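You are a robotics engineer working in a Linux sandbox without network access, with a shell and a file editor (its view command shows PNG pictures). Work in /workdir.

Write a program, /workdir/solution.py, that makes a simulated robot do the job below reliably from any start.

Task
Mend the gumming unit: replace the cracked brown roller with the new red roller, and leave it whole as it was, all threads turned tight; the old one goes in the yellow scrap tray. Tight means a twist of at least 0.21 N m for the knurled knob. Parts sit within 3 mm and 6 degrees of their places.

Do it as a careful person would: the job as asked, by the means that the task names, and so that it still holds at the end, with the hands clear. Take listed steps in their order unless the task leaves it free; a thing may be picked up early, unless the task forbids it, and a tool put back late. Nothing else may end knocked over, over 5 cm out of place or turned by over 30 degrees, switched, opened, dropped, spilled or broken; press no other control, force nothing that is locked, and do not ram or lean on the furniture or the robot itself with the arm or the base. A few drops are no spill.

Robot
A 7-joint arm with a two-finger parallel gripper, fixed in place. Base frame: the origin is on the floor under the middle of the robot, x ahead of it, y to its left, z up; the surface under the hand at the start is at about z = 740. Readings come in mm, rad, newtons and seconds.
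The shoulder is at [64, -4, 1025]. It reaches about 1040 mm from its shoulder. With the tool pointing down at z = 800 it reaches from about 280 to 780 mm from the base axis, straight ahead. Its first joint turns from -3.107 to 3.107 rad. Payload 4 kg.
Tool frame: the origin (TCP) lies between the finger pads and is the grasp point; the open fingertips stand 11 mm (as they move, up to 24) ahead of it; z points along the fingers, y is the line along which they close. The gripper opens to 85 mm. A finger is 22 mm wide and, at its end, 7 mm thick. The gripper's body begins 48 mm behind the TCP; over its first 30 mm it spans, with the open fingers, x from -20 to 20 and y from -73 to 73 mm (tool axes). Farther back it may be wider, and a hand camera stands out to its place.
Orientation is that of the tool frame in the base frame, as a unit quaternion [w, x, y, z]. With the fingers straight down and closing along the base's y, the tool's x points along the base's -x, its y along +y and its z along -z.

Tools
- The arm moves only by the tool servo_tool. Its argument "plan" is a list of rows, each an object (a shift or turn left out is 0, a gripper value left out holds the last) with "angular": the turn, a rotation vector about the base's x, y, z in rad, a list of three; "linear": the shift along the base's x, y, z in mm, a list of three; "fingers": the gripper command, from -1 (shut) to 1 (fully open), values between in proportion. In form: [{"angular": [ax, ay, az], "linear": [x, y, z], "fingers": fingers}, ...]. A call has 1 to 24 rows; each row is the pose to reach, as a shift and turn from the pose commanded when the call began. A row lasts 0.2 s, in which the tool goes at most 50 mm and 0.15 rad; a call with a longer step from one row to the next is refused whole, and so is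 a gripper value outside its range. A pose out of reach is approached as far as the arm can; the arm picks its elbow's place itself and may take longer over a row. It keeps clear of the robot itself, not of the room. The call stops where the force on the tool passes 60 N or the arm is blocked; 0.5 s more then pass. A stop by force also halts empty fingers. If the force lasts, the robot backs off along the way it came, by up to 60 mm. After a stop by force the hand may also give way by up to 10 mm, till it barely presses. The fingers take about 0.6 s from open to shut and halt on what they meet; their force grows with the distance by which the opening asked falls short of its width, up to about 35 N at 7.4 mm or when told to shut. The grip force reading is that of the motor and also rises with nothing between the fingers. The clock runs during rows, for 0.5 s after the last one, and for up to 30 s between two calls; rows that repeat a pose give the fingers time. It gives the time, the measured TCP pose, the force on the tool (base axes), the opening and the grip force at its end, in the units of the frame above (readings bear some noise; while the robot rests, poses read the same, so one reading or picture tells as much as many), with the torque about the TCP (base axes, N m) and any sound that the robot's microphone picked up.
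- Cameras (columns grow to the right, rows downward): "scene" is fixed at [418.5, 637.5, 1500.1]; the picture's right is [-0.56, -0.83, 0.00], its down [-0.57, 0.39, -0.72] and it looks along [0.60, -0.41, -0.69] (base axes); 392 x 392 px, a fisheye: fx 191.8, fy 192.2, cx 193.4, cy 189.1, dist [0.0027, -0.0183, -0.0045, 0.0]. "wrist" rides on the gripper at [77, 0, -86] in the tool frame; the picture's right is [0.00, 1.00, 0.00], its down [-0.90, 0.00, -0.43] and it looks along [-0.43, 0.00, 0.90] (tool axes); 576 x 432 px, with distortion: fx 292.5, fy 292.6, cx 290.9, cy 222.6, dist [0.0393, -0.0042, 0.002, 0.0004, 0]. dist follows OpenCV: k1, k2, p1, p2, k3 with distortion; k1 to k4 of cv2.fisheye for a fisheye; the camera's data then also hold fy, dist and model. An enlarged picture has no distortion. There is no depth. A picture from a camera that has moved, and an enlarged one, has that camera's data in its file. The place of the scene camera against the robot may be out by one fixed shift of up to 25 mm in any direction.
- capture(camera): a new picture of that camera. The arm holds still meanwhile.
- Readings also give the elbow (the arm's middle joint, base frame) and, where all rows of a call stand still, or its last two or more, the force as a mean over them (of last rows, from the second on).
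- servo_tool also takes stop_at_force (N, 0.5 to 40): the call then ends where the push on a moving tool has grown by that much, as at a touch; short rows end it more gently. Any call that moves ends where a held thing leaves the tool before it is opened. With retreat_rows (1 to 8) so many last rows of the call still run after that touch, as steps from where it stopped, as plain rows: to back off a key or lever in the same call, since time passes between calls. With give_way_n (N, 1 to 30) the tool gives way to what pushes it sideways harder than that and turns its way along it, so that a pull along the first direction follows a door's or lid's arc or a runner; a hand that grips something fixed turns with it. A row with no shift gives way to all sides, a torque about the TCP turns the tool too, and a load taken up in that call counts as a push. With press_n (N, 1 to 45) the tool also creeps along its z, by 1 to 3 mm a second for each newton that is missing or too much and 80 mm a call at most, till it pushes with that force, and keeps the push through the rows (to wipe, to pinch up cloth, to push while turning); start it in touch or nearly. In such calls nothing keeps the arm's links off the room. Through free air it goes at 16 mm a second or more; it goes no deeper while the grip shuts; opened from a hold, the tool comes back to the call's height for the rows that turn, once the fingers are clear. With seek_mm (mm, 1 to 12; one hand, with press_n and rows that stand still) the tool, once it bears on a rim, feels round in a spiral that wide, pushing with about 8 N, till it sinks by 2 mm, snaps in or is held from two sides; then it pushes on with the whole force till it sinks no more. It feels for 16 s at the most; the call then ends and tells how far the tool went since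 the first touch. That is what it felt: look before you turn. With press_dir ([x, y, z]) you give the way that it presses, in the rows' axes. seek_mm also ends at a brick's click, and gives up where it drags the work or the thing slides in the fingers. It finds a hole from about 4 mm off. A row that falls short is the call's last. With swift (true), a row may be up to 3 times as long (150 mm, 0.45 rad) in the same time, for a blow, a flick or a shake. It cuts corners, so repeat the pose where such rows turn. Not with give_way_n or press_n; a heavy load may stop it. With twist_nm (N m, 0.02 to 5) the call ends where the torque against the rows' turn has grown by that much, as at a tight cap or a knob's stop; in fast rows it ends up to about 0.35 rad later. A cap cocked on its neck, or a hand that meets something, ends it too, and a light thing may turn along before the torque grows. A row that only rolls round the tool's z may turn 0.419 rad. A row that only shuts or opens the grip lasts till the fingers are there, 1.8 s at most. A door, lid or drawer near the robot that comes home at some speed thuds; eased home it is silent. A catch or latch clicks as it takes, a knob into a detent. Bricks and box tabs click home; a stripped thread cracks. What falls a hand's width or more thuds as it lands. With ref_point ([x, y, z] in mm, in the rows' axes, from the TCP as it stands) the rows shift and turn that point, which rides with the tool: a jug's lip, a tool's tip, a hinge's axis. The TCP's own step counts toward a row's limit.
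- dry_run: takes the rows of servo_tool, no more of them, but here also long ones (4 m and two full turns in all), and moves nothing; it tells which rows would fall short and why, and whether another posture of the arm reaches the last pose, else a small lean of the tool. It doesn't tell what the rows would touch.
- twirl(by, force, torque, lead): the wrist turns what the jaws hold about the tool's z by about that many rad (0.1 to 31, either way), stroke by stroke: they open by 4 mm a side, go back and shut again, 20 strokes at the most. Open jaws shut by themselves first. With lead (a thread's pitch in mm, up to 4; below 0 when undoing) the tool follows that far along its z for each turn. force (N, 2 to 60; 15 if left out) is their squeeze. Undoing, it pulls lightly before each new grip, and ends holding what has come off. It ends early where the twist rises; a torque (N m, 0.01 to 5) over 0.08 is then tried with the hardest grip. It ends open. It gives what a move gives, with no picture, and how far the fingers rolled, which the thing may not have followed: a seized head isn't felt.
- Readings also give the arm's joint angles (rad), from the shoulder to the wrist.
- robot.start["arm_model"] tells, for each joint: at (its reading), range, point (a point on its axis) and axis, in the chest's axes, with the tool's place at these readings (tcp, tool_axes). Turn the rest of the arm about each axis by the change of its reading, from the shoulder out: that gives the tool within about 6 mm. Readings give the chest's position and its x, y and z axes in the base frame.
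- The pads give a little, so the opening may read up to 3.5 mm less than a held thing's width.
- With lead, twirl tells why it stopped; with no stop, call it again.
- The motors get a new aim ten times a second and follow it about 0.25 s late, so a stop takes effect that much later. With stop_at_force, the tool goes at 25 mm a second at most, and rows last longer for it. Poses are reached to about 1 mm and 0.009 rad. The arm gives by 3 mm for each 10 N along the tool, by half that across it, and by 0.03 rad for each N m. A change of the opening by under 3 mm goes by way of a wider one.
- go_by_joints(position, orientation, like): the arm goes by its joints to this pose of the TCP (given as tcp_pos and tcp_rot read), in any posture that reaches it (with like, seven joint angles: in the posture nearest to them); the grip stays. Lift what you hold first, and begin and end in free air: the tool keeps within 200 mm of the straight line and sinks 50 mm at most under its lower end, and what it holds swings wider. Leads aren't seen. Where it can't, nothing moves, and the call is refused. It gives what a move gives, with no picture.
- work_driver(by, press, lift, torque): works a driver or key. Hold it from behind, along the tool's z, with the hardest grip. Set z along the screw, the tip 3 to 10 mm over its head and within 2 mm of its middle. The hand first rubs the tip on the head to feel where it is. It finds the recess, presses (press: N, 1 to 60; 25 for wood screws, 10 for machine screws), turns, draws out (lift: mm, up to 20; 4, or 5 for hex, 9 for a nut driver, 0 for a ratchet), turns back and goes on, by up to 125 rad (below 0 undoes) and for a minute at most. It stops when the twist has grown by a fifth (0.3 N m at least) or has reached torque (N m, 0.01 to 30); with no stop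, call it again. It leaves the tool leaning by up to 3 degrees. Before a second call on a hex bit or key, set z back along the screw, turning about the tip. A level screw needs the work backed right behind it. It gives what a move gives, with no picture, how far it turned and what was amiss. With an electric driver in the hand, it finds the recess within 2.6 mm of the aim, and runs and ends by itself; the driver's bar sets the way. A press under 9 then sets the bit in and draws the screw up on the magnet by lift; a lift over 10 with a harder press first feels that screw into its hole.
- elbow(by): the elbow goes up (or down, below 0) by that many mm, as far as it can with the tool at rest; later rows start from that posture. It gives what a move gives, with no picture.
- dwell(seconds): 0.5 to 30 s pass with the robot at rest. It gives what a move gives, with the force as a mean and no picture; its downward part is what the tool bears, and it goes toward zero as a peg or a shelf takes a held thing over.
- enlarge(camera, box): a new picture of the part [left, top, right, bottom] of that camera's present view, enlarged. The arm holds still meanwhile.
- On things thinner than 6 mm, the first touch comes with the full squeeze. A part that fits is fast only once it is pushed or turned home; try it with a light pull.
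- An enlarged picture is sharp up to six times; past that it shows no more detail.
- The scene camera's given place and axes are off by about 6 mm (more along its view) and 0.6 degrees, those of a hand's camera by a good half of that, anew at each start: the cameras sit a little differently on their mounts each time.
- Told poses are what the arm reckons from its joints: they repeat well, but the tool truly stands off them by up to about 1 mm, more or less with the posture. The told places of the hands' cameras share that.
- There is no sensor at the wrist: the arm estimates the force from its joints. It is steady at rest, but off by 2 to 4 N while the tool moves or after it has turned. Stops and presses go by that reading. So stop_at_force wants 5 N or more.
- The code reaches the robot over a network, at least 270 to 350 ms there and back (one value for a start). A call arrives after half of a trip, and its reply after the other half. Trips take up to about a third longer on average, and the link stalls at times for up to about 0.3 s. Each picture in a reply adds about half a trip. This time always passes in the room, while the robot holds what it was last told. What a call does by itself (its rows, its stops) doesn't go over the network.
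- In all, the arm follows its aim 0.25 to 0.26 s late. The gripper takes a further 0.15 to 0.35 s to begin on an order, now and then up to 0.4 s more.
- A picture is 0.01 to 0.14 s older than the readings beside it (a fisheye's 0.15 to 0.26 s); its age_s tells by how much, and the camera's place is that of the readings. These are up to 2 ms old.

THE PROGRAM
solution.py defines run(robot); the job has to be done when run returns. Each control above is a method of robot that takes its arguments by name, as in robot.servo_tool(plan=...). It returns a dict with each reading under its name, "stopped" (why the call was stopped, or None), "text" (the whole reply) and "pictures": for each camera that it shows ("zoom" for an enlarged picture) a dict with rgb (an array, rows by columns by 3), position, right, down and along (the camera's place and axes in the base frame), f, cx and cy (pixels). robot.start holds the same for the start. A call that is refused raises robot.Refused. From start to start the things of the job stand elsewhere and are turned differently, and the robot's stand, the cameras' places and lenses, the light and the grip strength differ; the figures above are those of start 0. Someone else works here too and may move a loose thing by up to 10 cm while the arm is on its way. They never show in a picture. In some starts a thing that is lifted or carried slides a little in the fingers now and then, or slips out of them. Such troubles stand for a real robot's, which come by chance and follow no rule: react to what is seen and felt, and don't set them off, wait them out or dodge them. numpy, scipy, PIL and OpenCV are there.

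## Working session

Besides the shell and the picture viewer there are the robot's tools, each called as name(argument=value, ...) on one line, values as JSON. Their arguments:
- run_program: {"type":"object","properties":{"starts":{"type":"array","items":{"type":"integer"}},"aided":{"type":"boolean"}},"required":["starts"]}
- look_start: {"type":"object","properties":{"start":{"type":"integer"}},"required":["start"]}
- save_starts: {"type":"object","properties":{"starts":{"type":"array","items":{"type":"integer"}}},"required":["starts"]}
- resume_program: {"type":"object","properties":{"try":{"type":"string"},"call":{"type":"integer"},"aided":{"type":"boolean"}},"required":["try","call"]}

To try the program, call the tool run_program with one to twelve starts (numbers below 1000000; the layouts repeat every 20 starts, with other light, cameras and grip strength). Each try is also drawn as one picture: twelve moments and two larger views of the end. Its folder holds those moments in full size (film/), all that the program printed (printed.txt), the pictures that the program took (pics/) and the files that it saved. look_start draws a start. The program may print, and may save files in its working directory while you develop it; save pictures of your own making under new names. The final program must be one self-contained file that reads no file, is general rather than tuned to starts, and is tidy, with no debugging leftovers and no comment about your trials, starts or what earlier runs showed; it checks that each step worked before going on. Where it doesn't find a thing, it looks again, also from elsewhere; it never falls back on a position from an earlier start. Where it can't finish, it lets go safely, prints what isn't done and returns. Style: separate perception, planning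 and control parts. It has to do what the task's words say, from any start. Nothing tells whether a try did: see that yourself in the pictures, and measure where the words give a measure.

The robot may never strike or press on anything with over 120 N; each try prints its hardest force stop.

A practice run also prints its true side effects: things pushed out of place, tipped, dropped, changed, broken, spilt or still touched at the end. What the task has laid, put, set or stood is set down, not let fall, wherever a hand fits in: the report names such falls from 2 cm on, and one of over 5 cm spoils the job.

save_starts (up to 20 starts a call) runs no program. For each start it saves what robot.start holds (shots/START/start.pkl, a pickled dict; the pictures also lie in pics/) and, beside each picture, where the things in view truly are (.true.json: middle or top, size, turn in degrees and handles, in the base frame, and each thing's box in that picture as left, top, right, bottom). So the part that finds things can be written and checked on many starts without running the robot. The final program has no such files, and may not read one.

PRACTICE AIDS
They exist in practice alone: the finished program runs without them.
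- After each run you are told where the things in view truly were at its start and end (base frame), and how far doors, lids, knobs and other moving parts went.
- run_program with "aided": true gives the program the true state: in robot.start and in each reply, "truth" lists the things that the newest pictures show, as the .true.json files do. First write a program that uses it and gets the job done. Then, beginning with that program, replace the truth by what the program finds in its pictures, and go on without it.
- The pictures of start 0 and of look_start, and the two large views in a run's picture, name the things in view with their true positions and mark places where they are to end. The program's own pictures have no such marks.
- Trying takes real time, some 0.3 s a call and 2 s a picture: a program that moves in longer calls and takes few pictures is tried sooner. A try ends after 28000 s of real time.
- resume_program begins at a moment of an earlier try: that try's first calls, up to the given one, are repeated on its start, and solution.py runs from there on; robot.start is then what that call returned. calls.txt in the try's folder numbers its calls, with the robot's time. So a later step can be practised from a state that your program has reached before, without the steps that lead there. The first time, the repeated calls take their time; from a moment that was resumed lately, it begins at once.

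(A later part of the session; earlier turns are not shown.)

run_program(starts=[502,504,509,111,114,116,120,319], aided=true)

```text
start 502: the program ran to its end; ended at 1051 s after 343 calls; force stops 0; side effects: none; picture: runs/055_start502/film.png
truly, at the start (base frame, mm): red roller middle [677.0, 312.0, 764.0], turned -60.0 degrees; blue roller middle [474.0, 488.0, 814.0], turned -45.0 degrees; bearing keeper middle [400.0, 562.0, 833.0], turned -45.0 degrees; bearing keeper middle [548.0, 414.0, 833.0], turned -45.0 degrees; knurled knob middle [380.0, 543.0, 849.0], turned -45.0 degrees; knurled knob middle [529.0, 395.0, 849.0], turned -45.0 degrees; cracked brown roller middle [474.0, 488.0, 778.0], turned -45.0 degrees; scrap top [276.0, 771.0, 744.0], turned -45.0 degrees
truly, at the end (base frame, mm): red roller middle [473.0, 489.0, 778.0], turned -45.0 degrees; blue roller middle [473.0, 489.0, 814.0], turned -45.0 degrees; bearing keeper middle [399.0, 563.0, 833.0], turned -45.0 degrees; bearing keeper middle [548.0, 414.0, 833.0], turned -45.0 degrees; knurled knob middle [380.0, 543.0, 855.0], turned 136.0 degrees; knurled knob middle [529.0, 395.0, 855.0], turned -45.0 degrees; cracked brown roller middle [275.0, 771.0, 762.0], turned -135.0 degrees; scrap top [276.0, 771.0, 744.0], turned -45.0 degrees; roller frame middle [474.0, 488.0, 796.0], turned -45.0 degrees; yellow scrap tray middle [276.0, 771.0, 755.0], turned -45.0 degrees
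The unit is mended.

start 504: the program ran to its end; ended at 1096 s after 363 calls; force stops 0; side effects: none; picture: runs/055_start504/film.png
truly, at the start (base frame, mm): red roller middle [644.0, -346.0, 764.0], turned -25.0 degrees; blue roller middle [580.0, -90.0, 814.0], turned -90.0 degrees; bearing keeper middle [580.0, 15.0, 833.0], turned -90.0 degrees; bearing keeper middle [580.0, -195.0, 833.0], turned -90.0 degrees; knurled knob middle [553.0, 15.0, 849.0], turned -90.0 degrees; knurled knob middle [553.0, -195.0, 849.0], turned -90.0 degrees; cracked brown roller middle [580.0, -90.0, 778.0], turned -90.0 degrees; scrap top [640.0, 250.0, 744.0], turned -90.0 degrees; bench scale tare button middle [19.0, 377.0, 919.0], slid to -0.0 (shut 0.0, open 2.0)
truly, at the end (base frame, mm): red roller middle [581.0, -91.0, 778.0], turned -90.0 degrees; blue roller middle [580.0, -90.0, 814.0], turned -90.0 degrees; bearing keeper middle [580.0, 15.0, 833.0], turned -90.0 degrees; bearing keeper middle [580.0, -195.0, 833.0], turned -90.0 degrees; knurled knob middle [553.0, 15.0, 855.0], turned 74.0 degrees; cracked brown roller middle [642.0, 251.0, 762.0], turned 0.0 degrees; scrap top [640.0, 250.0, 744.0], turned -90.0 degrees; yellow scrap tray middle [640.0, 250.0, 755.0], turned -90.0 degrees; roller frame middle [580.0, -90.0, 796.0], turned -90.0 degrees; roller leaflet middle [893.0, -63.0, 873.0], turned -83.0 degrees
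truly, parts that move: bench scale tare button slides from 0 (shut) to 2 (open) mm: -0 at the start, -0 to -0 on the way, -0 at the end
fit the blue roller: it slipped out of the fingers
The unit is mended.

start 509: the program ran to its end; ended at 1038 s after 342 calls; force stops 0; side effects: none; picture: runs/055_start509/film.png
truly, at the start (base frame, mm): red roller middle [609.0, -268.0, 764.0], turned 78.0 degrees; blue roller middle [630.0, 10.0, 814.0], turned -90.0 degrees; bearing keeper middle [630.0, 115.0, 833.0], turned -90.0 degrees; bearing keeper middle [630.0, -95.0, 833.0], turned -90.0 degrees; knurled knob middle [603.0, 115.0, 849.0], turned -90.0 degrees; knurled knob middle [603.0, -95.0, 849.0], turned -90.0 degrees; cracked brown roller middle [630.0, 10.0, 778.0], turned -90.0 degrees; scrap top [690.0, 350.0, 744.0], turned -90.0 degrees; roller frame middle [630.0, 10.0, 796.0], turned -90.0 degrees
truly, at the end (base frame, mm): red roller middle [629.0, 11.0, 778.0], turned 90.0 degrees; blue roller middle [630.0, 9.0, 814.0], turned -90.0 degrees; bearing keeper middle [629.0, 115.0, 833.0], turned -90.0 degrees; bearing keeper middle [630.0, -95.0, 833.0], turned -90.0 degrees; knurled knob middle [602.0, 115.0, 855.0], turned 89.0 degrees; cracked brown roller middle [689.0, 349.0, 762.0], turned 180.0 degrees; scrap top [689.0, 350.0, 744.0], turned -90.0 degrees; yellow scrap tray middle [689.0, 350.0, 755.0], turned -90.0 degrees; roller frame middle [629.0, 10.0, 796.0], turned -90.0 degrees; roller leaflet middle [898.0, 49.0, 873.0], turned -84.0 degrees
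fit the red roller: the fingers met something on the way down
The unit is mended.

start 111: the program ran to its end; ended at 1171 s after 413 calls; force stops 0; side effects: none; picture: runs/055_start111/film.png
truly, at the start (base frame, mm): red roller middle [582.0, -449.0, 767.0], turned -5.0 degrees; blue roller middle [630.0, -140.0, 814.0], turned -90.0 degrees; bearing keeper middle [630.0, -35.0, 833.0], turned -90.0 degrees; bearing keeper middle [630.0, -245.0, 833.0], turned -90.0 degrees; knurled knob middle [603.0, -35.0, 849.0], turned -90.0 degrees; knurled knob middle [603.0, -245.0, 849.0], turned -90.0 degrees; cracked brown roller middle [630.0, -140.0, 778.0], turned -90.0 degrees; scrap top [690.0, 200.0, 744.0], turned -90.0 degrees; roller frame middle [630.0, -140.0, 796.0], turned -90.0 degrees
truly, at the end (base frame, mm): red roller middle [630.0, -139.0, 778.0], turned -90.0 degrees; blue roller middle [630.0, -139.0, 814.0], turned -90.0 degrees; bearing keeper middle [630.0, -34.0, 833.0], turned -90.0 degrees; bearing keeper middle [630.0, -244.0, 833.0], turned -90.0 degrees; knurled knob middle [603.0, -35.0, 855.0], turned 75.0 degrees; knurled knob middle [603.0, -245.0, 855.0], turned 164.0 degrees; cracked brown roller middle [691.0, 201.0, 762.0], turned 0.0 degrees; scrap top [691.0, 200.0, 744.0], turned -90.0 degrees; yellow scrap tray middle [691.0, 200.0, 755.0], turned -90.0 degrees; roller frame middle [630.0, -140.0, 796.0], turned -90.0 degrees
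take off the left knob: it slipped out of the fingers
fit the right knob: it slipped out of the fingers
fit the right knob: it slipped out of the fingers
The unit is mended.

start 114: the program ran to its end; ended at 1101 s after 359 calls; force stops 0; side effects: none; picture: runs/055_start114/film.png
truly, at the start (base frame, mm): red roller middle [604.0, -345.0, 767.0], turned 12.0 degrees; blue roller middle [580.0, -40.0, 814.0], turned -90.0 degrees; bearing keeper middle [580.0, 65.0, 833.0], turned -90.0 degrees; bearing keeper middle [580.0, -145.0, 833.0], turned -90.0 degrees; knurled knob middle [553.0, 65.0, 849.0], turned -90.0 degrees; knurled knob middle [553.0, -145.0, 849.0], turned -90.0 degrees; cracked brown roller middle [580.0, -40.0, 778.0], turned -90.0 degrees; scrap top [640.0, 300.0, 744.0], turned -90.0 degrees; yellow scrap tray middle [640.0, 300.0, 755.0], turned -90.0 degrees; roller frame middle [580.0, -40.0, 796.0], turned -90.0 degrees; roller leaflet middle [795.0, 8.0, 873.0], turned -89.0 degrees
truly, at the end (base frame, mm): red roller middle [580.0, -40.0, 778.0], turned 90.0 degrees; blue roller middle [580.0, -41.0, 814.0], turned -90.0 degrees; bearing keeper middle [580.0, 65.0, 833.0], turned -89.0 degrees; bearing keeper middle [580.0, -145.0, 833.0], turned -90.0 degrees; knurled knob middle [553.0, 65.0, 855.0], turned 87.0 degrees; cracked brown roller middle [640.0, 299.0, 762.0], turned 0.0 degrees; scrap top [641.0, 300.0, 744.0], turned -90.0 degrees; yellow scrap tray middle [641.0, 300.0, 755.0], turned -90.0 degrees; roller leaflet middle [795.0, 8.0, 873.0], turned -89.0 degrees; roller frame middle [580.0, -40.0, 796.0], turned -90.0 degrees
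fit the right keeper: the fingers shut to 0.0 mm, not on the part
fit the right keeper: the fingers shut to 0.0 mm, not on the part
The unit is mended.

start 116: the program ran to its end; ended at 979 s after 306 calls; force stops 0; side effects: none; picture: runs/055_start116/film.png
truly, at the start (base frame, mm): red roller middle [524.0, -414.0, 764.0], turned 120.0 degrees; blue roller middle [580.0, -140.0, 814.0], turned -90.0 degrees; bearing keeper middle [580.0, -35.0, 833.0], turned -90.0 degrees; bearing keeper middle [580.0, -245.0, 833.0], turned -90.0 degrees; knurled knob middle [553.0, -35.0, 849.0], turned -90.0 degrees; knurled knob middle [553.0, -245.0, 849.0], turned -90.0 degrees; cracked brown roller middle [580.0, -140.0, 778.0], turned -90.0 degrees; scrap top [640.0, 200.0, 744.0], turned -90.0 degrees; roller frame middle [580.0, -140.0, 796.0], turned -90.0 degrees; yellow scrap tray middle [640.0, 200.0, 755.0], turned -90.0 degrees
truly, at the end (base frame, mm): red roller middle [580.0, -140.0, 778.0], turned 90.0 degrees; blue roller middle [580.0, -140.0, 814.0], turned -90.0 degrees; bearing keeper middle [580.0, -35.0, 833.0], turned -90.0 degrees; bearing keeper middle [580.0, -245.0, 833.0], turned -90.0 degrees; knurled knob middle [553.0, -35.0, 855.0], turned 90.0 degrees; knurled knob middle [553.0, -245.0, 855.0], turned 140.0 degrees; cracked brown roller middle [642.0, 200.0, 762.0], turned 0.0 degrees; scrap top [641.0, 200.0, 744.0], turned -90.0 degrees; yellow scrap tray middle [641.0, 200.0, 755.0], turned -90.0 degrees; roller leaflet middle [799.0, -108.0, 873.0], turned -84.0 degrees; roller frame middle [580.0, -140.0, 796.0], turned -90.0 degrees
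The unit is mended.

start 120: the program ran to its end; ended at 990 s after 309 calls; force stops 0; side effects: none; picture: runs/055_start120/film.png
truly, at the start (base frame, mm): red roller middle [413.0, -92.0, 758.0], turned -79.0 degrees; blue roller middle [580.0, -40.0, 814.0], turned -90.0 degrees; bearing keeper middle [580.0, 65.0, 833.0], turned -90.0 degrees; bearing keeper middle [580.0, -145.0, 833.0], turned -90.0 degrees; knurled knob middle [553.0, 65.0, 849.0], turned -90.0 degrees; knurled knob middle [553.0, -145.0, 849.0], turned -90.0 degrees; cracked brown roller middle [580.0, -40.0, 778.0], turned -90.0 degrees; scrap top [640.0, 300.0, 744.0], turned -90.0 degrees; roller frame middle [580.0, -40.0, 796.0], turned -90.0 degrees; yellow scrap tray middle [640.0, 300.0, 755.0], turned -90.0 degrees
truly, at the end (base frame, mm): red roller middle [580.0, -41.0, 778.0], turned -90.0 degrees; blue roller middle [580.0, -41.0, 814.0], turned -90.0 degrees; bearing keeper middle [580.0, 65.0, 833.0], turned -90.0 degrees; bearing keeper middle [580.0, -145.0, 833.0], turned -90.0 degrees; knurled knob middle [553.0, 65.0, 855.0], turned 90.0 degrees; knurled knob middle [553.0, -145.0, 855.0], turned 143.0 degrees; cracked brown roller middle [639.0, 299.0, 762.0], turned 180.0 degrees; scrap top [641.0, 300.0, 744.0], turned -90.0 degrees; yellow scrap tray middle [641.0, 300.0, 755.0], turned -90.0 degrees; roller frame middle [580.0, -40.0, 796.0], turned -90.0 degrees
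The unit is mended.

start 319: the program ran to its end; ended at 943 s after 296 calls; force stops 0; side effects: none; picture: runs/055_start319/film.png
truly, at the start (base frame, mm): red roller middle [443.0, -341.0, 764.0], turned -141.0 degrees; blue roller middle [580.0, -40.0, 814.0], turned -90.0 degrees; bearing keeper middle [580.0, 65.0, 833.0], turned -90.0 degrees; bearing keeper middle [580.0, -145.0, 833.0], turned -90.0 degrees; knurled knob middle [553.0, 65.0, 849.0], turned -90.0 degrees; knurled knob middle [553.0, -145.0, 849.0], turned -90.0 degrees; cracked brown roller middle [580.0, -40.0, 778.0], turned -90.0 degrees; scrap top [640.0, 300.0, 744.0], turned -90.0 degrees; yellow scrap tray middle [640.0, 300.0, 755.0], turned -90.0 degrees
truly, at the end (base frame, mm): red roller middle [580.0, -39.0, 778.0], turned -90.0 degrees; blue roller middle [581.0, -41.0, 814.0], turned -90.0 degrees; bearing keeper middle [580.0, 65.0, 833.0], turned -90.0 degrees; bearing keeper middle [580.0, -145.0, 833.0], turned -90.0 degrees; knurled knob middle [553.0, 65.0, 855.0], turned 71.0 degrees; knurled knob middle [553.0, -145.0, 855.0], turned 130.0 degrees; cracked brown roller middle [642.0, 300.0, 762.0], turned 0.0 degrees; scrap top [641.0, 300.0, 744.0], turned -90.0 degrees; yellow scrap tray middle [641.0, 300.0, 755.0], turned -90.0 degrees; roller frame middle [580.0, -40.0, 796.0], turned -90.0 degrees
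take off the left keeper: it slipped out of the fingers
The unit is mended.
```

```bash
cd /workdir; for d in runs/055_*; do echo $d; awk '/ATTEMPT fit the right keeper/{f=1} f&&/INSERT/{i=1} /CHECK_SEATED|LAY_DOWN|RECOVER/{i=0} i&&/GAP|SOUGHT/' $d/log.txt | cut -c8-60 | tr '\n' ';'; echo; done; awk '/ATTEMPT put the brown/{f=1} /ATTEMPT fit the red/{f=0} f' runs/055_start502/log.txt | grep -v "  fit \|  > " | cut -c1-160
```

```text
runs/055_start111
GAP -0.13 right keeper;GAP 0.30 left keeper;GAP -0.24 right knob;GAP -0.24 left knob;
runs/055_start114
GAP -0.13 right keeper;GAP 13.69 left keeper;SOUGHT 13.4 stopped in row 2: it sank and bears again;GAP -0.34 right knob;GAP -0.45 left knob;
runs/055_start116
GAP -0.24 right keeper;GAP -0.27 left keeper;GAP -0.60 right knob;GAP -1.17 left knob;
runs/055_start120
GAP 12.88 right keeper;SOUGHT 13.2 None;GAP 0.07 left keeper;GAP -0.98 right knob;GAP -0.51 left knob;
runs/055_start319
GAP 24.42 right keeper;SOUGHT 24.2 stopped in row 2: it sank and bears again;GAP 13.73 left keeper;SOUGHT 13.3 stopped in row 2: it sank and bears again;GAP 0.26 right knob;GAP -0.47 left knob;
runs/055_start502
GAP 0.24 right keeper;GAP 0.41 left keeper;GAP 3.09 right knob;SOUGHT 4.2 stopped in row 2: it sank and bears again,;GAP -0.64 left knob;
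runs/055_start504
GAP 19.09 right keeper;SOUGHT 14.6 stopped in row 2: it sank and bears again;GAP 24.81 right keeper;SOUGHT 25.2 stopped in row 2: it sank and bears again;GAP 23.90 left keeper;SOUGHT 24.6 stopped in row 2: it sank and bears again;GAP -0.80 right knob;GAP 2.87 left knob;SOUGHT 4.6 None;
runs/055_start509
GAP 14.02 right keeper;SOUGHT 13.9 stopped in row 2: it sank and bears again;GAP 0.66 left keeper;GAP -0.17 right knob;GAP -0.45 left knob;
 679.7 ATTEMPT put the brown roller in the scrap tray
 679.7 STATE 139
 679.7 SEARCH scrap tray
 683.2 SURVEY
 686.7 TAKE brown roller
 695.7 LIFT brown roller
 708.0 ALIGN brown roller
 712.1 GRIP [-0.51 -0.22 -0.88] r[-0.  6. -1.] aim-pose [ 0.36 -0.1   0.46] r[ 0.  3. -1.]
 712.1 LOWER
 721.5 GAP -1.21 brown roller
 727.6 TAKE brown roller
 733.6 LIFT brown roller
 743.3 ALIGN brown roller scrap tray
 747.0 GRIP [ 0.21 -0.18 -0.26] r[ 0. 16.  2.] aim-pose [-0.31 -0.05 -0.22] r[ 3. -2. -2.]
 747.0 LOWER
 756.2 GAP 1.29 brown roller
```

```bash
cd /workdir && awk '/ATTEMPT fit the right keeper/{f=1} /ATTEMPT fit the left keeper/{f=0} f' runs/055_start114/log.txt | cut -c1-190 | head -90
```

```text
 796.2 ATTEMPT fit the right keeper
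 796.2 STATE 201
 796.2 TAKE right keeper
 802.4   > servo   20 [-157.5  -58.     0. ] [0.09 0.3  2.5 ]  -> [420.7, -98.0, 905.0] F [1.4, 0.9, -0.2] Mz 0.26 w 30.0 j3/7 -1.08 0.684 
 804.7   > servo   7 [-39.4 -14.5   0. ] [-0.06  0.02  0.63]  -> [381.5, -112.1, 904.7] F [1.4, -0.3, 0.0] Mz 0.04 w 30.0 j3/7 -1.267 1.175 
 804.7   fit v45 KEEPER up1 sup 0.90 at [ 381.41 -112.58  740.28] yaw 1.582 d [-0.15  0.1   0.07] r[0. 0. 0.] 
 806.4   > servo   1 [-0.1 -0.3  0.1] [ 0.  0. -0.]  -> [381.6, -112.2, 904.8] F [1.6, -1.0, 0.4] Mz -0.04 w 30.0 j3/7 -1.267 1.175 
 808.2   > servo   4 [  0.    0.  -88.8] [ 0.  0. -0.]  -> [381.1, -112.2, 816.1] F [0.8, 1.1, 0.3] Mz -0.01 w 30.0 j3/7 -1.023 0.988 
 808.2   fit v46 KEEPER up1 sup 0.92 at [ 381.64 -112.64  740.25] yaw 1.582 d [-0.06 -0.23 -0.03] r[0. 0. 0.] 
 808.2 LIFT right keeper
 809.9   > servo   1 [ 0.3 -0.2  0. ] [ 0.  0. -0.]  -> [382.1, -113.2, 816.4] F [1.4, 0.5, 0.0] Mz -0.03 w 30.0 j3/7 -1.023 0.991 
 812.7   > servo   9 [  0.    0.  -43.9] [0. 0. 0.] {'stop_at_force': 7} -> [381.5, -112.8, 772.3] F [-1.1, 1.1, 1.0] Mz 0.12 w 30.0 j3/7 -0.906 0.86 
 814.4   > servo   2 [0. 0. 0.] [0. 0. 0.]  -> [381.6, -112.9, 772.4] F [-1.9, 0.4, 1.1] Mz 0.08 w 0.0 j3/7 -0.906 0.859 
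 814.4 TROUBLE in lift the fingers shut to 0.0 mm, not on the part
 814.4 TROUBLE in take the fingers shut to 0.0 mm, not on the part
 814.4 RECOVER
 814.4 STATE 210
 816.1   > servo   2 [0. 0. 0.] [0. 0. 0.]  -> [381.6, -112.9, 772.4] F [-2.5, 0.3, 1.1] Mz 0.1 w 30.0 j3/7 -0.906 0.859 
 818.0   > servo   5 [  0.    0.  132.8] [0. 0. 0.]  -> [381.8, -112.6, 905.4] F [-2.0, 0.2, 1.1] Mz 0.06 w 30.0 j3/7 -1.267 1.182 
 818.0 TAKE right keeper
 822.9   > servo   20 [ -0.4  37.  120.3] [ 0.1 -0.3 -2.5]  -> [381.6, -76.3, 1025.6] F [-0.9, 0.8, 0.1] Mz 0.05 w 85.1 j3/7 -1.094 -0.906 
 825.2   > servo   7 [-0.1  9.3 30.1] [-0.06 -0.02 -0.63]  -> [381.0, -66.9, 1055.4] F [0.1, -2.6, 0.9] Mz -0.04 w 85.1 j3/7 -1.038 -1.861 
 830.8   > servo   20 [   0.2  -16.9 -120.3] [0.1 0.3 2.5]  -> [381.4, -83.8, 935.3] F [-0.4, -0.1, 0.0] Mz 0.22 w 29.6 j3/7 -1.1 0.845 
 833.1   > servo   7 [  0.1  -4.2 -30.1] [-0.06  0.02  0.63]  -> [381.0, -87.9, 905.0] F [-1.0, -1.9, 2.4] Mz 0.14 w 29.6 j3/7 -1.155 1.218 
 833.1   fit v48 KEEPER up1 sup 0.00 at [ 381.64 -112.64  740.25] yaw 1.582 d [0. 0. 0.] r[0. 0. 0.] 
 833.1 SEARCH frame
 837.9   > servo   16 [147.6  52.4 130.1] [ 0.23 -0.25 -1.64]  -> [529.0, -35.4, 1035.3] F [-2.2, -0.6, -1.0] Mz 0.16 w 85.1 j3/7 -0.759 -0.237 
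 837.9   fit v49 FRAME up1 sup 0.92 at [579.36 -40.15 739.39] yaw 0.009 d [ 0.3  -1.03 -0.46] r[0. 0. 0.] 
 837.9 SEARCH right keeper
 841.1   > servo   6 [-123.   -85.8   -0.1] [-0.    0.   -0.26]  -> [406.1, -121.2, 1034.5] F [-2.7, -3.0, -0.1] Mz 0.44 w 85.1 j3/7 -0.627 0.045 
 841.1   fit v50 KEEPER up1 sup 0.78 at [320.58 -63.17 739.05] yaw 1.612 d [ 1.04 -1.95 -0.84] r[ 0.  0. 30.] 
 841.1   fit v50 KEEPER up1 sup 0.63 at [ 489.04 -318.26  743.02] yaw 1.774 d [1.65 0.8  3.13] r[ 0.  0. 17.] 
 841.1   fit v50 KEEPER up1 sup 0.67 at [ 581.31 -144.15  822.76] yaw 0.009 d [ 1.01  0.98 -2.63] r[   0. -223.   -0.] 
 841.1   fit v50 KEEPER up1 sup 0.60 at [ 579.81 -144.07  828.98] yaw 0.009 d [-0.5   1.08 -3.41] r[   0. -255.   -0.] 
 841.1   fit v50 KEEPER up1 sup 0.60 at [ 580.31 -144.1   841.09] yaw 0.009 d [0.01 1.04 1.7 ] r[  0. -25.  -0.] 
 841.1   fit v50 KEEPER up1 sup 0.63 at [ 578.49 -144.11  844.44] yaw 0.009 d [-1.81  1.06 -1.95] r[ 0. -9. -0.] 
 841.1   fit v50 KEEPER up1 sup 0.56 at [ 580.35 -144.03  857.18] yaw 0.009 d [0.05 1.11 3.79] r[  0. -11.  -0.] 
 841.1 INSPECT right keeper
 852.3   > servo   13 [-35.3 116.4 -12. ] [-0.08  0.31  1.19]  -> [370.6, -5.1, 1023.0] F [-0.7, -1.7, 1.3] Mz 0.27 w 85.1 j3/7 -0.867 0.792 
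 857.4   > servo   18 [ -32.3 -133.2   -0. ] [ 0.  -0.  -2.2]  -> [338.6, -138.1, 1023.0] F [0.8, 0.1, -0.3] Mz 0.17 w 85.1 j3/7 -0.473 -0.902 
 857.4   fit v51 KEEPER up1 sup 0.84 at [320.96 -62.93 740.21] yaw 1.612 d [ 0.22 -0.39 -2.68] r[ 8.  0. -0.] 
 857.4   fit v51 KEEPER up0 sup 0.49 at [322.14 -64.02 744.61] yaw -3.106 d [-1.52  0.92  1.72] r[-43. -56.  -5.] 
 857.4 INSPECTED True right keeper kind 0  (array([320.96, -62.93, 739.89]), 92, np.float64(0.0)) true ([322.0, -63.0, 747.0], 2.0, 0) v51
 860.7   > servo   6 [-10.7 123.9  32.1] [-0.3  -0.04 -0.19]  -> [328.1, -14.5, 1055.8] F [1.1, 0.2, -0.7] Mz 0.0 w 85.1 j3/7 -1.178 -1.693 
 867.7   > servo   20 [  -0.1  -18.  -115.6] [0.38 0.19 2.43]  -> [327.2, -32.1, 939.9] F [-1.8, 0.1, -0.3] Mz 0.16 w 29.6 j3/7 0.082 1.3 
 870.2   > servo   8 [ -0.   -5.4 -34.7] [-0.04  0.09  0.73]  -> [327.4, -37.3, 904.6] F [-2.2, 0.0, 0.2] Mz 0.31 w 29.6 j3/7 -0.051 1.663 
 870.2   fit v54 KEEPER up1 sup 0.91 at [321.64 -62.93 739.89] yaw 1.611 d [-0.03 -0.68  0.  ] r[ 0.  0. -1.] 
 872.2   > servo   1 [ 0.8 -0.1  0.1] [-0.  0. -0.]  -> [328.5, -37.0, 904.3] F [-2.8, -0.7, 0.3] Mz 0.14 w 29.6 j3/7 -0.051 1.663 
 874.0   > servo   4 [  0.    0.  -88.8] [-0.  0.  0.]  -> [327.8, -37.8, 815.9] F [-2.8, 0.5, 0.0] Mz 0.06 w 29.6 j3/7 -0.047 1.632 
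 874.0   fit v55 KEEPER up1 sup 0.94 at [321.74 -63.24 739.82] yaw 1.611 d [-0.32 -0.08 -0.07] r[0. 0. 0.] 
 874.0 LIFT right keeper
 875.8   > servo   1 [ 0.3 -0.3  0. ] [-0. -0. -0.]  -> [329.1, -37.6, 816.1] F [-2.2, 0.8, -0.7] Mz 0.11 w 29.6 j3/7 -0.047 1.63 
 878.6   > servo   9 [  0.   0. -44.] [ 0. -0.  0.] {'stop_at_force': 7} -> [328.8, -38.0, 771.6] F [0.3, -0.3, 3.4] Mz 0.08 w 29.6 j3/7 -0.04 1.613 
 880.4   > servo   2 [0. 0. 0.] [0. 0. 0.]  -> [329.9, -37.7, 776.0] F [1.5, 0.5, 13.6] Mz -0.13 w 0.0 j3/7 -0.04 1.611 
 880.4 TROUBLE in lift the fingers shut to 0.0 mm, not on the part
 880.4 TROUBLE in take the fingers shut to 0.0 mm, not on the part
 880.4 RECOVER
 880.4 STATE 237
 882.9   > servo   2 [0. 0. 0.] [0. 0. 0.]  -> [329.8, -37.7, 776.3] F [0.2, -1.3, 1.1] Mz -0.18 w 30.0 j3/7 -0.042 1.614 
 884.8   > servo   5 [  0.    0.  132.9] [0. 0. 0.]  -> [328.6, -37.8, 905.1] F [1.1, -2.4, 0.6] Mz 0.05 w 30.0 j3/7 -0.084 1.649 
 884.8 TAKE right keeper
 889.7   > servo   20 [ -0.6  17.9 115.3] [-0.16 -0.39 -2.42]  -> [327.8, -19.8, 1020.4] F [0.9, -1.0, 0.9] Mz 0.04 w 85.1 j3/7 -0.342 -0.803 
 892.2   > servo   8 [-0.2  5.4 34.6] [-0.09  0.04 -0.73]  -> [328.1, -14.3, 1055.2] F [2.0, -0.7, 1.9] Mz -0.19 w 85.1 j3/7 -0.682 -1.841 
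 897.9   > servo   20 [  -4.1  -58.9 -120. ] [0.09 0.31 2.5 ]  -> [324.2, -73.5, 934.7] F [1.2, -1.5, 1.8] Mz 0.14 w 30.7 j3/7 0.037 1.382 
 900.2   > servo   7 [ -1.  -14.7 -30. ] [-0.06  0.02  0.63]  -> [322.9, -88.5, 904.7] F [-0.1, -2.5, 2.3] Mz 0.01 w 30.7 j3/7 -0.014 1.937 
 900.2   fit v57 KEEPER up1 sup 0.87 at [316.06 -63.46 740.  ] yaw 1.641 d [0.02 5.68 0.18] r[ 0.  0. 29.] 
 902.1   > servo   1 [-5.  -0.1  0.1] [0.   0.   0.03]  -> [317.2, -88.4, 904.7] F [-0.2, -1.2, -1.5] Mz 0.07 w 30.7 j3/7 -0.017 1.958 
 904.0   > servo   5 [  0.    0.  -93.7] [ 0. -0.  0.]  -> [317.6, -87.9, 811.1] F [3.5, -2.1, -0.1] Mz -0.11 w 30.7 j3/7 -0.019 1.955 
 904.0   fit v58 KEEPER up1 sup 0.94 at [316.17 -63.45 740.21] yaw 1.641 d [-0.   -0.11  0.21] r[ 0.  0. -0.] 
 904.0 LIFT right keeper
 905.9   > servo   1 [ 0.2 -0.2  0. ] [ 0. -0. -0.]  -> [318.1, -89.0, 811.2] F [2.6, -1.1, -0.2] Mz -0.13 w 30.7 j3/7 -0.021 1.958 
 908.7   > servo   9 [  0.    0.  -43.6] [ 0. -0. -0.] {'stop_at_force': 7} -> [318.4, -88.5, 767.9] F [-1.1, 0.3, 3.2] Mz 0.35 w 30.7 j3/7 -0.012 1.941 
 910.6   > servo   2 [0. 0. 0.] [0. 0. 0.]  -> [318.4, -88.5, 767.7] F [-0.2, -1.3, 2.7] Mz 0.25 w 15.5 j3/7 -0.012 1.937 
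 911.9   > servo   2 [0. 0. 8.] [ 0. -0.  0.] {'stop_at_force': 12} -> [318.1, -88.2, 775.5] F [-1.4, 1.7, -1.3] Mz -0.05 w 15.5 j3/7 -0.014 1.936 
 913.8   > servo   5 [  0.    0.  129.3] [0. 0. 0.]  -> [317.5, -88.2, 904.9] F [-1.0, 0.6, -3.5] Mz -0.02 w 15.5 j3/7 -0.01 1.965 
 913.8 LAY_DOWN
 913.8 ALIGN right keeper
 915.8   > servo   5 [122.2 -38.    0. ] [ 0.   -0.   -0.06]  -> [440.6, -126.5, 904.9] F [-2.0, 0.7, -2.0] Mz -0.26 w 15.5 j3/7 0.0 1.899 
 915.8   fit v59 KEEPER up1 sup 0.95 at [ 440.48 -125.89  905.07] yaw -1.554 d [ 0.77 -0.33 -0.01] r[ 0.  2. -8.] 
 915.8 GRIP [ 0.77 -0.33 -0.01] r[ 0.  2. -8.] aim-pose [-0.06  0.31  0.07] r[ 1. -1.  1.]
 915.8 LOWER
 917.6   > servo   1 [ 0.2 -0.7  0. ] [-0.   -0.   -0.01]  -> [440.3, -127.3, 904.8] F [-3.6, 1.6, -2.6] Mz -0.23 w 15.5 j3/7 0.002 1.894 
 919.7   > servo   6 [  0.    0.  -90.1] [-0. -0. -0.]  -> [440.3, -127.6, 815.2] F [-2.2, 0.3, -0.5] Mz -0.1 w 15.5 j3/7 -0.007 1.888 
 922.2   > servo   8 [  0.1   0.1 -37.1] [-0. -0.  0.] {'stop_at_force': 8} -> [440.3, -126.7, 777.4] F [0.9, 0.9, -1.1] Mz 0.0 w 15.5 j3/7 0.014 1.906 
 925.1   > servo   13 [  0.   0. -20.] [-0. -0.  0.] {'stop_at_force': 5.5} -> [440.9, -126.7, 767.6] F [0.5, -0.9, -1.0] Mz 0.0 w 15.5 j3/7 0.009 1.906 ['stopped in row 10: TOUCH']
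 925.1 GAP 0.77 right keeper
 926.9   > servo   2 [0. 0. 0.] [0. 0. 0.]  -> [440.9, -126.7, 767.6] F [0.0, -0.8, -1.4] Mz 0.01 w 30.3 j3/7 0.009 1.906 
 928.1   > servo   2 [ 0.  0. 20.] [0. 0. 0.]  -> [441.0, -126.7, 788.3] F [-0.1, 0.3, -0.7] Mz 0.04 w 30.3 j3/7 0.007 1.901 
 929.9   > servo   4 [  0.    0.  117.4] [0. 0. 0.]  -> [440.5, -126.8, 904.9] F [0.3, 0.1, -1.8] Mz 0.24 w 30.3 j3/7 -0.009 1.89 
 931.4   > servo   3 [0. 0. 0.] [0. 0. 0.]  -> [440.8, -127.1, 904.6] F [0.6, -0.7, -1.6] Mz 0.22 w 30.3 j3/7 -0.009 1.89 
```

```bash
cd /workdir && ls && cat build.sh && wc -l src/* && cat dev/ed.py
```

```text
__pycache__
build.sh
dev
o.png
pics
runs
shots
solution.py
src
start0
tab.py
#!/bin/sh
# ./build.sh            final file
# ./build.sh dev ['python settings']
cd /workdir; cat src/p[0-5]*.py > solution.py
if [ "$1" = dev ]; then cat dev/tail.py >> solution.py; echo "_DROP={}; _DROPROWS=40; _NOSCREW=False; _SEED=0; $2" >> solution.py; fi
python3 -m py_compile solution.py && wc -l solution.py
   17 src/p0_head.py
  425 src/p1_geometry.py
  416 src/p2_perception.py
  228 src/p3_planning.py
  320 src/p4_control.py
  392 src/p5_job.py
 1798 total
def sub(f,a,b):
    s=open(f).read(); assert s.count(a)==1,(f,a,s.count(a)); open(f,'w').write(s.replace(a,b))
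def cut(f,a,b,new=''):
    s=open(f).read(); i=s.index(a); j=s.index(b,i); open(f,'w').write(s[:i]+new+s[j:])
c='/workdir/src/p4_control.py'; j='/workdir/src/p5_job.py'; g='/workdir/src/p1_geometry.py'; p='/workdir/src/p2_perception.py'; pl='/workdir/src/p3_planning.py'
```

```bash
cd /workdir && grep -n "missed" src/*
```

```text
src/p1_geometry.py:346:        self.missed = []            # the grasps that have failed where it lies now
src/p3_planning.py:114:        doubt = sum(0.5 * (miss is grasp) + (np.linalg.norm(miss.pose.p - grasp.pose.p) < 15) for miss in part.missed)
src/p3_planning.py:145:        return grasp not in part.missed and strain(part.pose @ grasp.pose) < 1.5 \
src/p5_job.py:38:        part.missed.append(grasp)
src/p5_job.py:48:        part.missed.clear()
src/p5_job.py:92:        part.missed.clear()
src/p5_job.py:116:            room = self.eyes.room_round(part) if part.missed and not part.place else None
src/p5_job.py:120:            if part.kind is ROLLER_KIND and not part.place and (not grasp or len(part.missed) > 3):
```

```bash
cd /workdir && cat src/p0_head.py src/p5_job.py
```

```text
"""Mends the gumming unit: swaps the cracked brown roller for the red one and puts the unit together again.

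The unit is a frame with two cheeks. The rollers lie one on the other in the cheeks' slots; on each cheek a keeper
bar sits over a pin and a stud, and a knurled knob on the stud holds it down. Every part is located by fitting the
edges of its shape to pictures of the wrist camera, is set down by feel, and is looked at again afterwards.
"""

from contextlib import suppress
from dataclasses import dataclass, field
from functools import partial
from itertools import product, zip_longest

import cv2
import numpy as np
from scipy import ndimage
from scipy.spatial.transform import Rotation



# ======================================================================================
# Control: the job, step by step
# ======================================================================================

TWISTS = (0.42,) * 6 + (0.3,) * 4       # N m, for each go at tightening: the wrist's estimate is rough
UNDOING_TWIST = 0.8
SEATED_GAP = 2.5                        # mm over its goal at which a part that bears counts as home
NUDGES = ((0, 0), (0, 0), (1, 0), (-1, 0), (0, 1), (0, -1))     # mm, for each try at a seat


class Job:
    def __init__(self, robot):
        self.arm, self.scene = Arm(robot), Scene()
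        self.eyes = Eyes(self.arm, self.scene)

    # ---- picking up

    def home_in(self, part, grasp):
        """Brings the open hand just over the grasp, looking on the way; tells whether the part was where expected."""
        arm, scene, cruise = self.arm, self.scene, BENCH_Z + CRUISE
        low = max((scene.pose_of(part) @ grasp.pose).p[2] + 44, self.eyes.outline(part)[:, 2].max() + 32)
        arm.travel((scene.pose_of(part) @ grasp.pose).at_height(max(low, cruise)), grasp.opening)
        if not self.eyes.follow(part):
            return False
        if low > cruise - 25:
            return True
        tool = scene.pose_of(part) @ grasp.pose
        arm.fly(tool.at_height(cruise), settle=0)
        arm.fly(tool.at_height(low))
        return self.eyes.follow(part)

    def close_on(self, part, grasp):
        """Goes down from just over the grasp and shuts the fingers; gives the part's pose in the tool's axes."""
        arm = self.arm
        tool = self.scene.pose_of(part) @ grasp.pose
        part.missed.append(grasp)
        arm.fly(tool.at_height(arm.aim.p[2]), settle=0)
        left = arm.feel(tool, force=7, step=5, near=3)
        if left > 4:
            raise Trouble("the fingers met something on the way down")
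        if left:
            arm.move(arm.aim.raised(1.5))
        arm.grip(0)
        if not grasp.width - 4.5 < arm.opening < grasp.width + grasp.slack + 2.5:
            raise Trouble(f"the fingers shut to {arm.opening} mm, not on the part")
        part.missed.clear()
        return grasp.pose.raised(arm.aim.p[2] - tool.p[2]).inverse()

    def lift(self, part, grasp):
        """From just over the grasp: takes hold, undoes a knob from its stud, and lifts the part to cruising height."""
        arm, scene = self.arm, self.scene
        grip = self.close_on(part, grasp)
        if part.place and part.kind is KNOB_KIND:
            self.unscrew()
            grasp = KNOB_KIND.grasps[0]
            grip = Pose(grip.p, grasp.pose.R.T)
        start, source, place = arm.aim, scene.pose_of(part), part.place
        way_out = max(part.kind.entry - place.p[2], 0) + 6 if place else 8
        arm.load, scene.held, scene.grasp, scene.grip = arm.opening, part, grasp, grip
        part.pose, part.place = source, None
        if arm.feel(start.raised(way_out), force=12, step=4) > 1:
            arm.move(start, step=3)
            scene.held, part.place = None, place
            raise Trouble("it does not come free")
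        scene.grip, part.kind = grip @ grasp.tilt, grasp.tips_to or part.kind
        arm.rise()
        if source.tilt > 0.1:
            high = BENCH_Z + CRUISE + (ROLLER_HALF + abs(grasp.pose.p[0])) * np.sin(source.tilt)
            arm.fly(arm.aim.at_height(high), step=30, settle=0)
            arm.fly((source.levelled() @ grip.inverse()).at_height(high), settle=0)

    def stroke(self, starts, way):
        """Rolls or drags a part along under the shut fingertips, with a stroke from each of the starts."""
        arm = self.arm
        arm.travel(starts[0].raised(15), 0)
        for tool in starts:
            arm.fly(tool.raised(8), settle=0)
            if not arm.feel(tool.raised(-6), force=6, step=1.6, near=10):
                break
            arm.fly(arm.aim.raised(-2), settle=0)
            arm.feel(arm.aim.shifted(STROKE * way), force=15, step=4)
            arm.fly(arm.aim.raised(10), settle=0)

    def make_room(self, part):
        """Gets a part out of a place too narrow for a grasp."""
        if part.kind is ROLLER_KIND:
            stroke = choose_roll(self.scene, part, self.eyes.room_round(part))
        else:
            stroke = choose_drag(self.scene, part)
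        part.missed.clear()
        if not stroke:
            self.scene.lost = part
            raise Trouble("there is no room for the hand")
        self.stroke(*stroke)
        self.eyes.search_part(part)

    def set_right(self, part):
        """Tips a fallen part toward upright, or first takes it where there is room for that."""
        scene, room = self.scene, self.eyes.survey()
        grasp = choose_tip(scene, part, room) or choose_grasp(scene, part, part.kind.grasps) \
            or choose_pluck(scene, part)
        if not grasp:
            return self.make_room(part)
        spot = choose_spot(scene, part, room, [grasp])
        if not spot:
            raise Trouble("there is no room to set it upright")
        if self.home_in(part, grasp):
            self.lift(part, grasp)
            self.set_down(part, None, spot)

    def take(self, part, target):
        """Picks a part up the right way up, with a grasp that suits the target."""
        for _ in range(8):
            room = self.eyes.room_round(part) if part.missed and not part.place else None
            grasp = part.upright and choose_grasp(self.scene, part, part.kind.grasps, target, room)
            if part.place and not grasp:
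                raise Trouble("it is out of reach")
            if part.kind is ROLLER_KIND and not part.place and (not grasp or len(part.missed) > 3):
                self.make_room(part)
            elif not grasp:
                self.set_right(part)
            elif self.home_in(part, grasp):
                return self.lift(part, grasp)
        raise Trouble("it is never where it was seen")

    # ---- setting down

    def align(self, part, base, place):
        """Brings the held part over a place on the base (frame, tray, or None for the bench); gives the part's goal."""
        arm, scene, eyes = self.arm, self.scene, self.eyes

        def goal():
            return base.pose @ place if base else place

        for _ in range(5):
            hover = (goal() @ scene.grip.inverse()).at_height(BENCH_Z + CRUISE)
            arm.travel(hover, sway=choose_sway(scene, arm.aim, hover))
            if base is scene.frame:
                view = eyes.shoot_seat(part)
            else:
                view = eyes.shoot(np.vstack([eyes.outline(thing) for thing in (part, base) if thing]), 12)
            eyes.update_grip(view)
            if base and not eyes.update(view, base):
                eyes.search(base)
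                continue
            error = hover.inverse() @ (goal() @ scene.grip.inverse()).at_height(hover.p[2])
            if base is not scene.frame or np.linalg.norm(error.p) < 2.5 and np.linalg.norm(turn_vector(error.R)) < 0.04:
                return goal()
        raise Trouble("it does not keep still")

    def lower(self, goal, clear, near):
        """Lowers the held part: freely to one height over the goal, then with care, and from the other height gently.

        Gives the height over the goal at which it bears.
        """
        arm = self.arm
        tool = goal @ self.scene.grip.inverse()
        arm.fly(tool.at_height(arm.aim.p[2]), settle=0)
        if arm.aim.p[2] > tool.p[2] + clear:
            arm.fly(tool.raised(clear), step=25)
        blocked = near < clear and arm.feel(tool.raised(near), force=8, step=5)
        for force in () if blocked else (5.5, 11):
            if not arm.feel(tool.raised(-9), force=force, step=1.6, near=np.inf):
                raise Trouble("there is nothing under it")
            if arm.pose.p[2] < tool.p[2] + SEATED_GAP:
                break
        return arm.pose.p[2] - tool.p[2]

    def let_go(self):
        arm, scene = self.arm, self.scene
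        scene.held.pose, scene.held = (arm.pose @ scene.grip).levelled(), None
        arm.grip(scene.grasp.opening)
        arm.forget_aim()

    def back_off(self):
        self.arm.fly(self.arm.aim.raised(20), step=10, settle=0)

    def set_down(self, part, base, place):
        """Sets the held part on the bench or in the tray, and looks whether it stays."""
        goal = self.align(part, base, place)
        if self.lower(goal, clear=48, near=11) > 10:
            raise Trouble("something lies in its way")
        self.let_go()
        part.pose = part.pose.at_height(goal.p[2])
        self.back_off()
        self.arm.travel(self.arm.aim.at_height(BENCH_Z + CRUISE))
        self.eyes.follow(part)

    def insert(self, part):
        """Lowers the held part into its seat and lets go; a knob comes to rest on the start of its thread."""
        arm, scene = self.arm, self.scene
        place = part.seat.raised(THREAD_LENGTH if part.kind is KNOB_KIND else 0)
        turned = place.turned(choose_turn(part.kind, scene.frame.pose @ place, scene.grip))
        clear = part.kind.entry - place.p[2] + 4
        for nudge in NUDGES:
            goal = self.align(part, scene.frame, turned.shifted((*nudge, 0)))
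            if scene.has_slid():
                raise Trouble("it has slid in the fingers")
            gap = self.lower(goal, clear, clear)
            if gap > SEATED_GAP and part.kind is not ROLLER_KIND:
                gap -= arm.seek()
            if gap < SEATED_GAP:
                self.let_go()
                part.place = place
                return
            arm.feel(arm.aim.raised(clear - gap), force=12, step=4)
            arm.rise()
            arm.forget_aim()
        self.eyes.search(scene.frame)
        raise Trouble("it does not go into its seat")

    # ---- knobs

    def unscrew(self):
        """Undoes the knob between the fingers until it comes off in them."""
        for _ in range(6):
            _, reason = self.arm.twirl(-10 * np.pi, UNDOING_TWIST)
            if "still held" in reason:
                return
        raise Trouble("it does not come off its thread")

    def screw_home(self, knob):
        """Runs the knob between the open fingers down its thread, and tightens it until it gives no more."""
        arm = self.arm
        home = self.scene.frame.pose(knob.seat.p + KNOB_KIND.grasps[0].pose.p)
        height, met_before = min(knob.place.p[2] - knob.seat.p[2], THREAD_LENGTH), False
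        for twist in TWISTS:
            arm.fly(Pose(home + UP * max(height, 0), stance(heading_of(arm.aim.R))), settle=0)
            rolled, reason = arm.twirl(4 * np.pi, twist)
            met = "torque asked" in reason
            if met and met_before and rolled < 1.0:
                knob.place = knob.seat
                return
            height, met_before = height - THREAD_PITCH * rolled / (2 * np.pi), met
        raise Trouble("it does not come tight")

    # ---- steps

    def prepare(self):
        arm, scene, eyes = self.arm, self.scene, self.eyes
        start = sweep_view(np.clip(azimuth_of(arm.aim.p), -1.3, 1.3))
        arm.fly(arm.aim.at_height(start.p[2]), opening=85, settle=0)
        arm.unwind(start)
        eyes.search(scene.frame, start)
        eyes.calibrate()
        for thing in (scene.tray, scene.new):
            eyes.search(thing, survey_view(scene.frame.pose))
        if not choose_grasp(scene, scene.new, ROLLER_KIND.grasps):
            self.make_room(scene.new)
        room = eyes.survey()
        for part in (scene.upper, *scene.keepers, *scene.knobs):
            part.spot = choose_spot(scene, part, room, part.kind.plain_grasps)

    def lay_down(self):
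        """Sets whatever is in the hand on the bench. A new survey takes it up high, so the last one is tried first."""
        scene, eyes = self.scene, self.eyes
        room, eyes.room = eyes.room, None
        spot = room and choose_spot(scene, scene.held, room, [scene.grasp])
        spot = spot or choose_spot(scene, scene.held, eyes.survey(), [scene.grasp])
        if spot is None:
            raise Trouble("there is no room for it on the bench")
        self.set_down(scene.held, None, spot)

    def park(self, part):
        """Takes a part out of the unit and lays it on the bench."""
        scene = self.scene
        if scene.held:
            self.lay_down()
        if not part.upright and not scene.lies_free(part):
            self.set_right(part)
        if not scene.lies_free(part):
            spot = choose_spot(scene, part, self.eyes.survey(), part.kind.plain_grasps)
            if spot is None:
                raise Trouble("there is no room for it on the bench")
            self.take(part, spot)
            self.set_down(part, None, spot.turned(choose_turn(part.kind, spot, scene.grip)))
        if not scene.lies_free(part):
            raise Trouble("it does not lie clear of the unit")
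        part.spot = None

    def scrap(self):
        """Puts the old roller in the tray, unless it lies there; for a far tray it gets a new grasp on the bench."""
        scene, part = self.scene, self.scene.old
        place = Pose((0, 0, TRAY_FLOOR + ROLLER_RADIUS))
        self.eyes.search(scene.tray)
        if not scene.held and not part.place:
            self.eyes.search(part)
        if part.place and not choose_grasp(scene, part, part.kind.grasps, scene.tray.pose @ place):
            self.park(part)
        if scene.held or not scene.in_tray(part):
            if not scene.held:
                self.take(part, scene.tray.pose @ place)
            self.set_down(part, scene.tray, place.turned(choose_turn(part.kind, scene.tray.pose @ place, scene.grip)))
        if not scene.in_tray(part):
            raise Trouble("it is not lying in the tray")

    def fit(self, part):
        """Puts a part in its seat, screws it home if it is a knob, and checks that it sits there."""
        scene = self.scene
        on_thread = part.place and part.kind is KNOB_KIND and part.place.p[2] < part.seat.p[2] + THREAD_LENGTH + 2.5
        if on_thread:
            grasp = choose_grasp(scene, part, part.kind.grasps)
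            if not grasp or not self.home_in(part, grasp):
                raise Trouble("it has been moved")
            self.close_on(part, grasp)
            self.arm.grip(grasp.opening)
        elif not self.is_seated(part):
            if not scene.held:
                self.take(part, scene.frame.pose @ part.seat)
            if scene.grasp not in part.kind.plain_grasps:
                self.lay_down()
                self.take(part, scene.frame.pose @ part.seat)
            self.insert(part)
        if part.kind is KNOB_KIND:
            self.screw_home(part)
        self.back_off()
        self.check_seated(part)

    def is_seated(self, part):
        limit = (2.5, 2.5, 1.5 if part.kind is KNOB_KIND else 2.5)
        return bool(part.place) and (np.abs(part.place.p - part.seat.p) < limit).all() and part.place.tilt < 0.08

    def check_seated(self, part):
        for _ in range(3):
            if part.place:
                tool = min((self.scene.pose_of(part) @ grasp.pose for grasp in part.kind.plain_grasps), key=strain)
                self.arm.travel(tool.at_height(max(tool.p[2] + 44, BENCH_Z + CRUISE)))
                if self.eyes.follow(part):
                    break
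        if not self.is_seated(part):
            raise Trouble("it does not sit in its place")

    def steps(self):
        scene = self.scene
        outer = (*scene.knobs, *scene.keepers, scene.upper)
        return [("find the unit, the red roller and the tray", self.prepare),
                *((f"take off the {part.name}", partial(self.park, part)) for part in outer),
                ("put the brown roller in the scrap tray", self.scrap),
                *((f"fit the {part.name}", partial(self.fit, part)) for part in (scene.new, *outer[::-1])),
                ("see that the brown roller is still in the scrap tray", self.scrap)]

    # ---- when a step goes wrong

    def get_clear(self):
        """Notes a part that has fallen, and gets the hand back into free air."""
        arm, scene = self.arm, self.scene
        if scene.held and not arm.load:
            scene.held.pose = (arm.pose @ scene.grip).levelled().at_height(scene.bench)
            scene.held, scene.lost = None, scene.held
        elif not scene.held:
            arm.grip(max(arm.opening + 12, 30))
        arm.rise()

    def recover(self):
        scene = self.scene
        self.get_clear()
        if scene.lost:
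            self.eyes.search_part(scene.lost)
        if scene.held and (scene.grasp.tips_to or not scene.held.upright or scene.has_slid()):
            self.lay_down()

    def attempt(self, name, step, tries=10):
        """Tries a step several times; tells whether it was done."""
        spent = 0
        while spent < tries:
            try:
                if spent:
                    self.recover()
                step()
                return True
            except (Trouble, ValueError, self.arm.robot.Refused) as trouble:
                print(f"{name}: {trouble}")
                spent += 4 if isinstance(trouble, NotFound) else 1
        return False

    def withdraw(self):
        self.scene.lost = None
        self.get_clear()
        if self.scene.held:
            self.lay_down()
        self.arm.move(self.arm.aim.at_height(BENCH_Z + 300))


def run(robot):
    job = Job(robot)
    steps = job.steps()
    while steps and job.attempt(*steps[0]):
        steps.pop(0)
    job.attempt("withdraw", job.withdraw, tries=2)
    print("Not done: " + "; ".join(name for name, _ in steps) if steps else "The unit is mended.")
```

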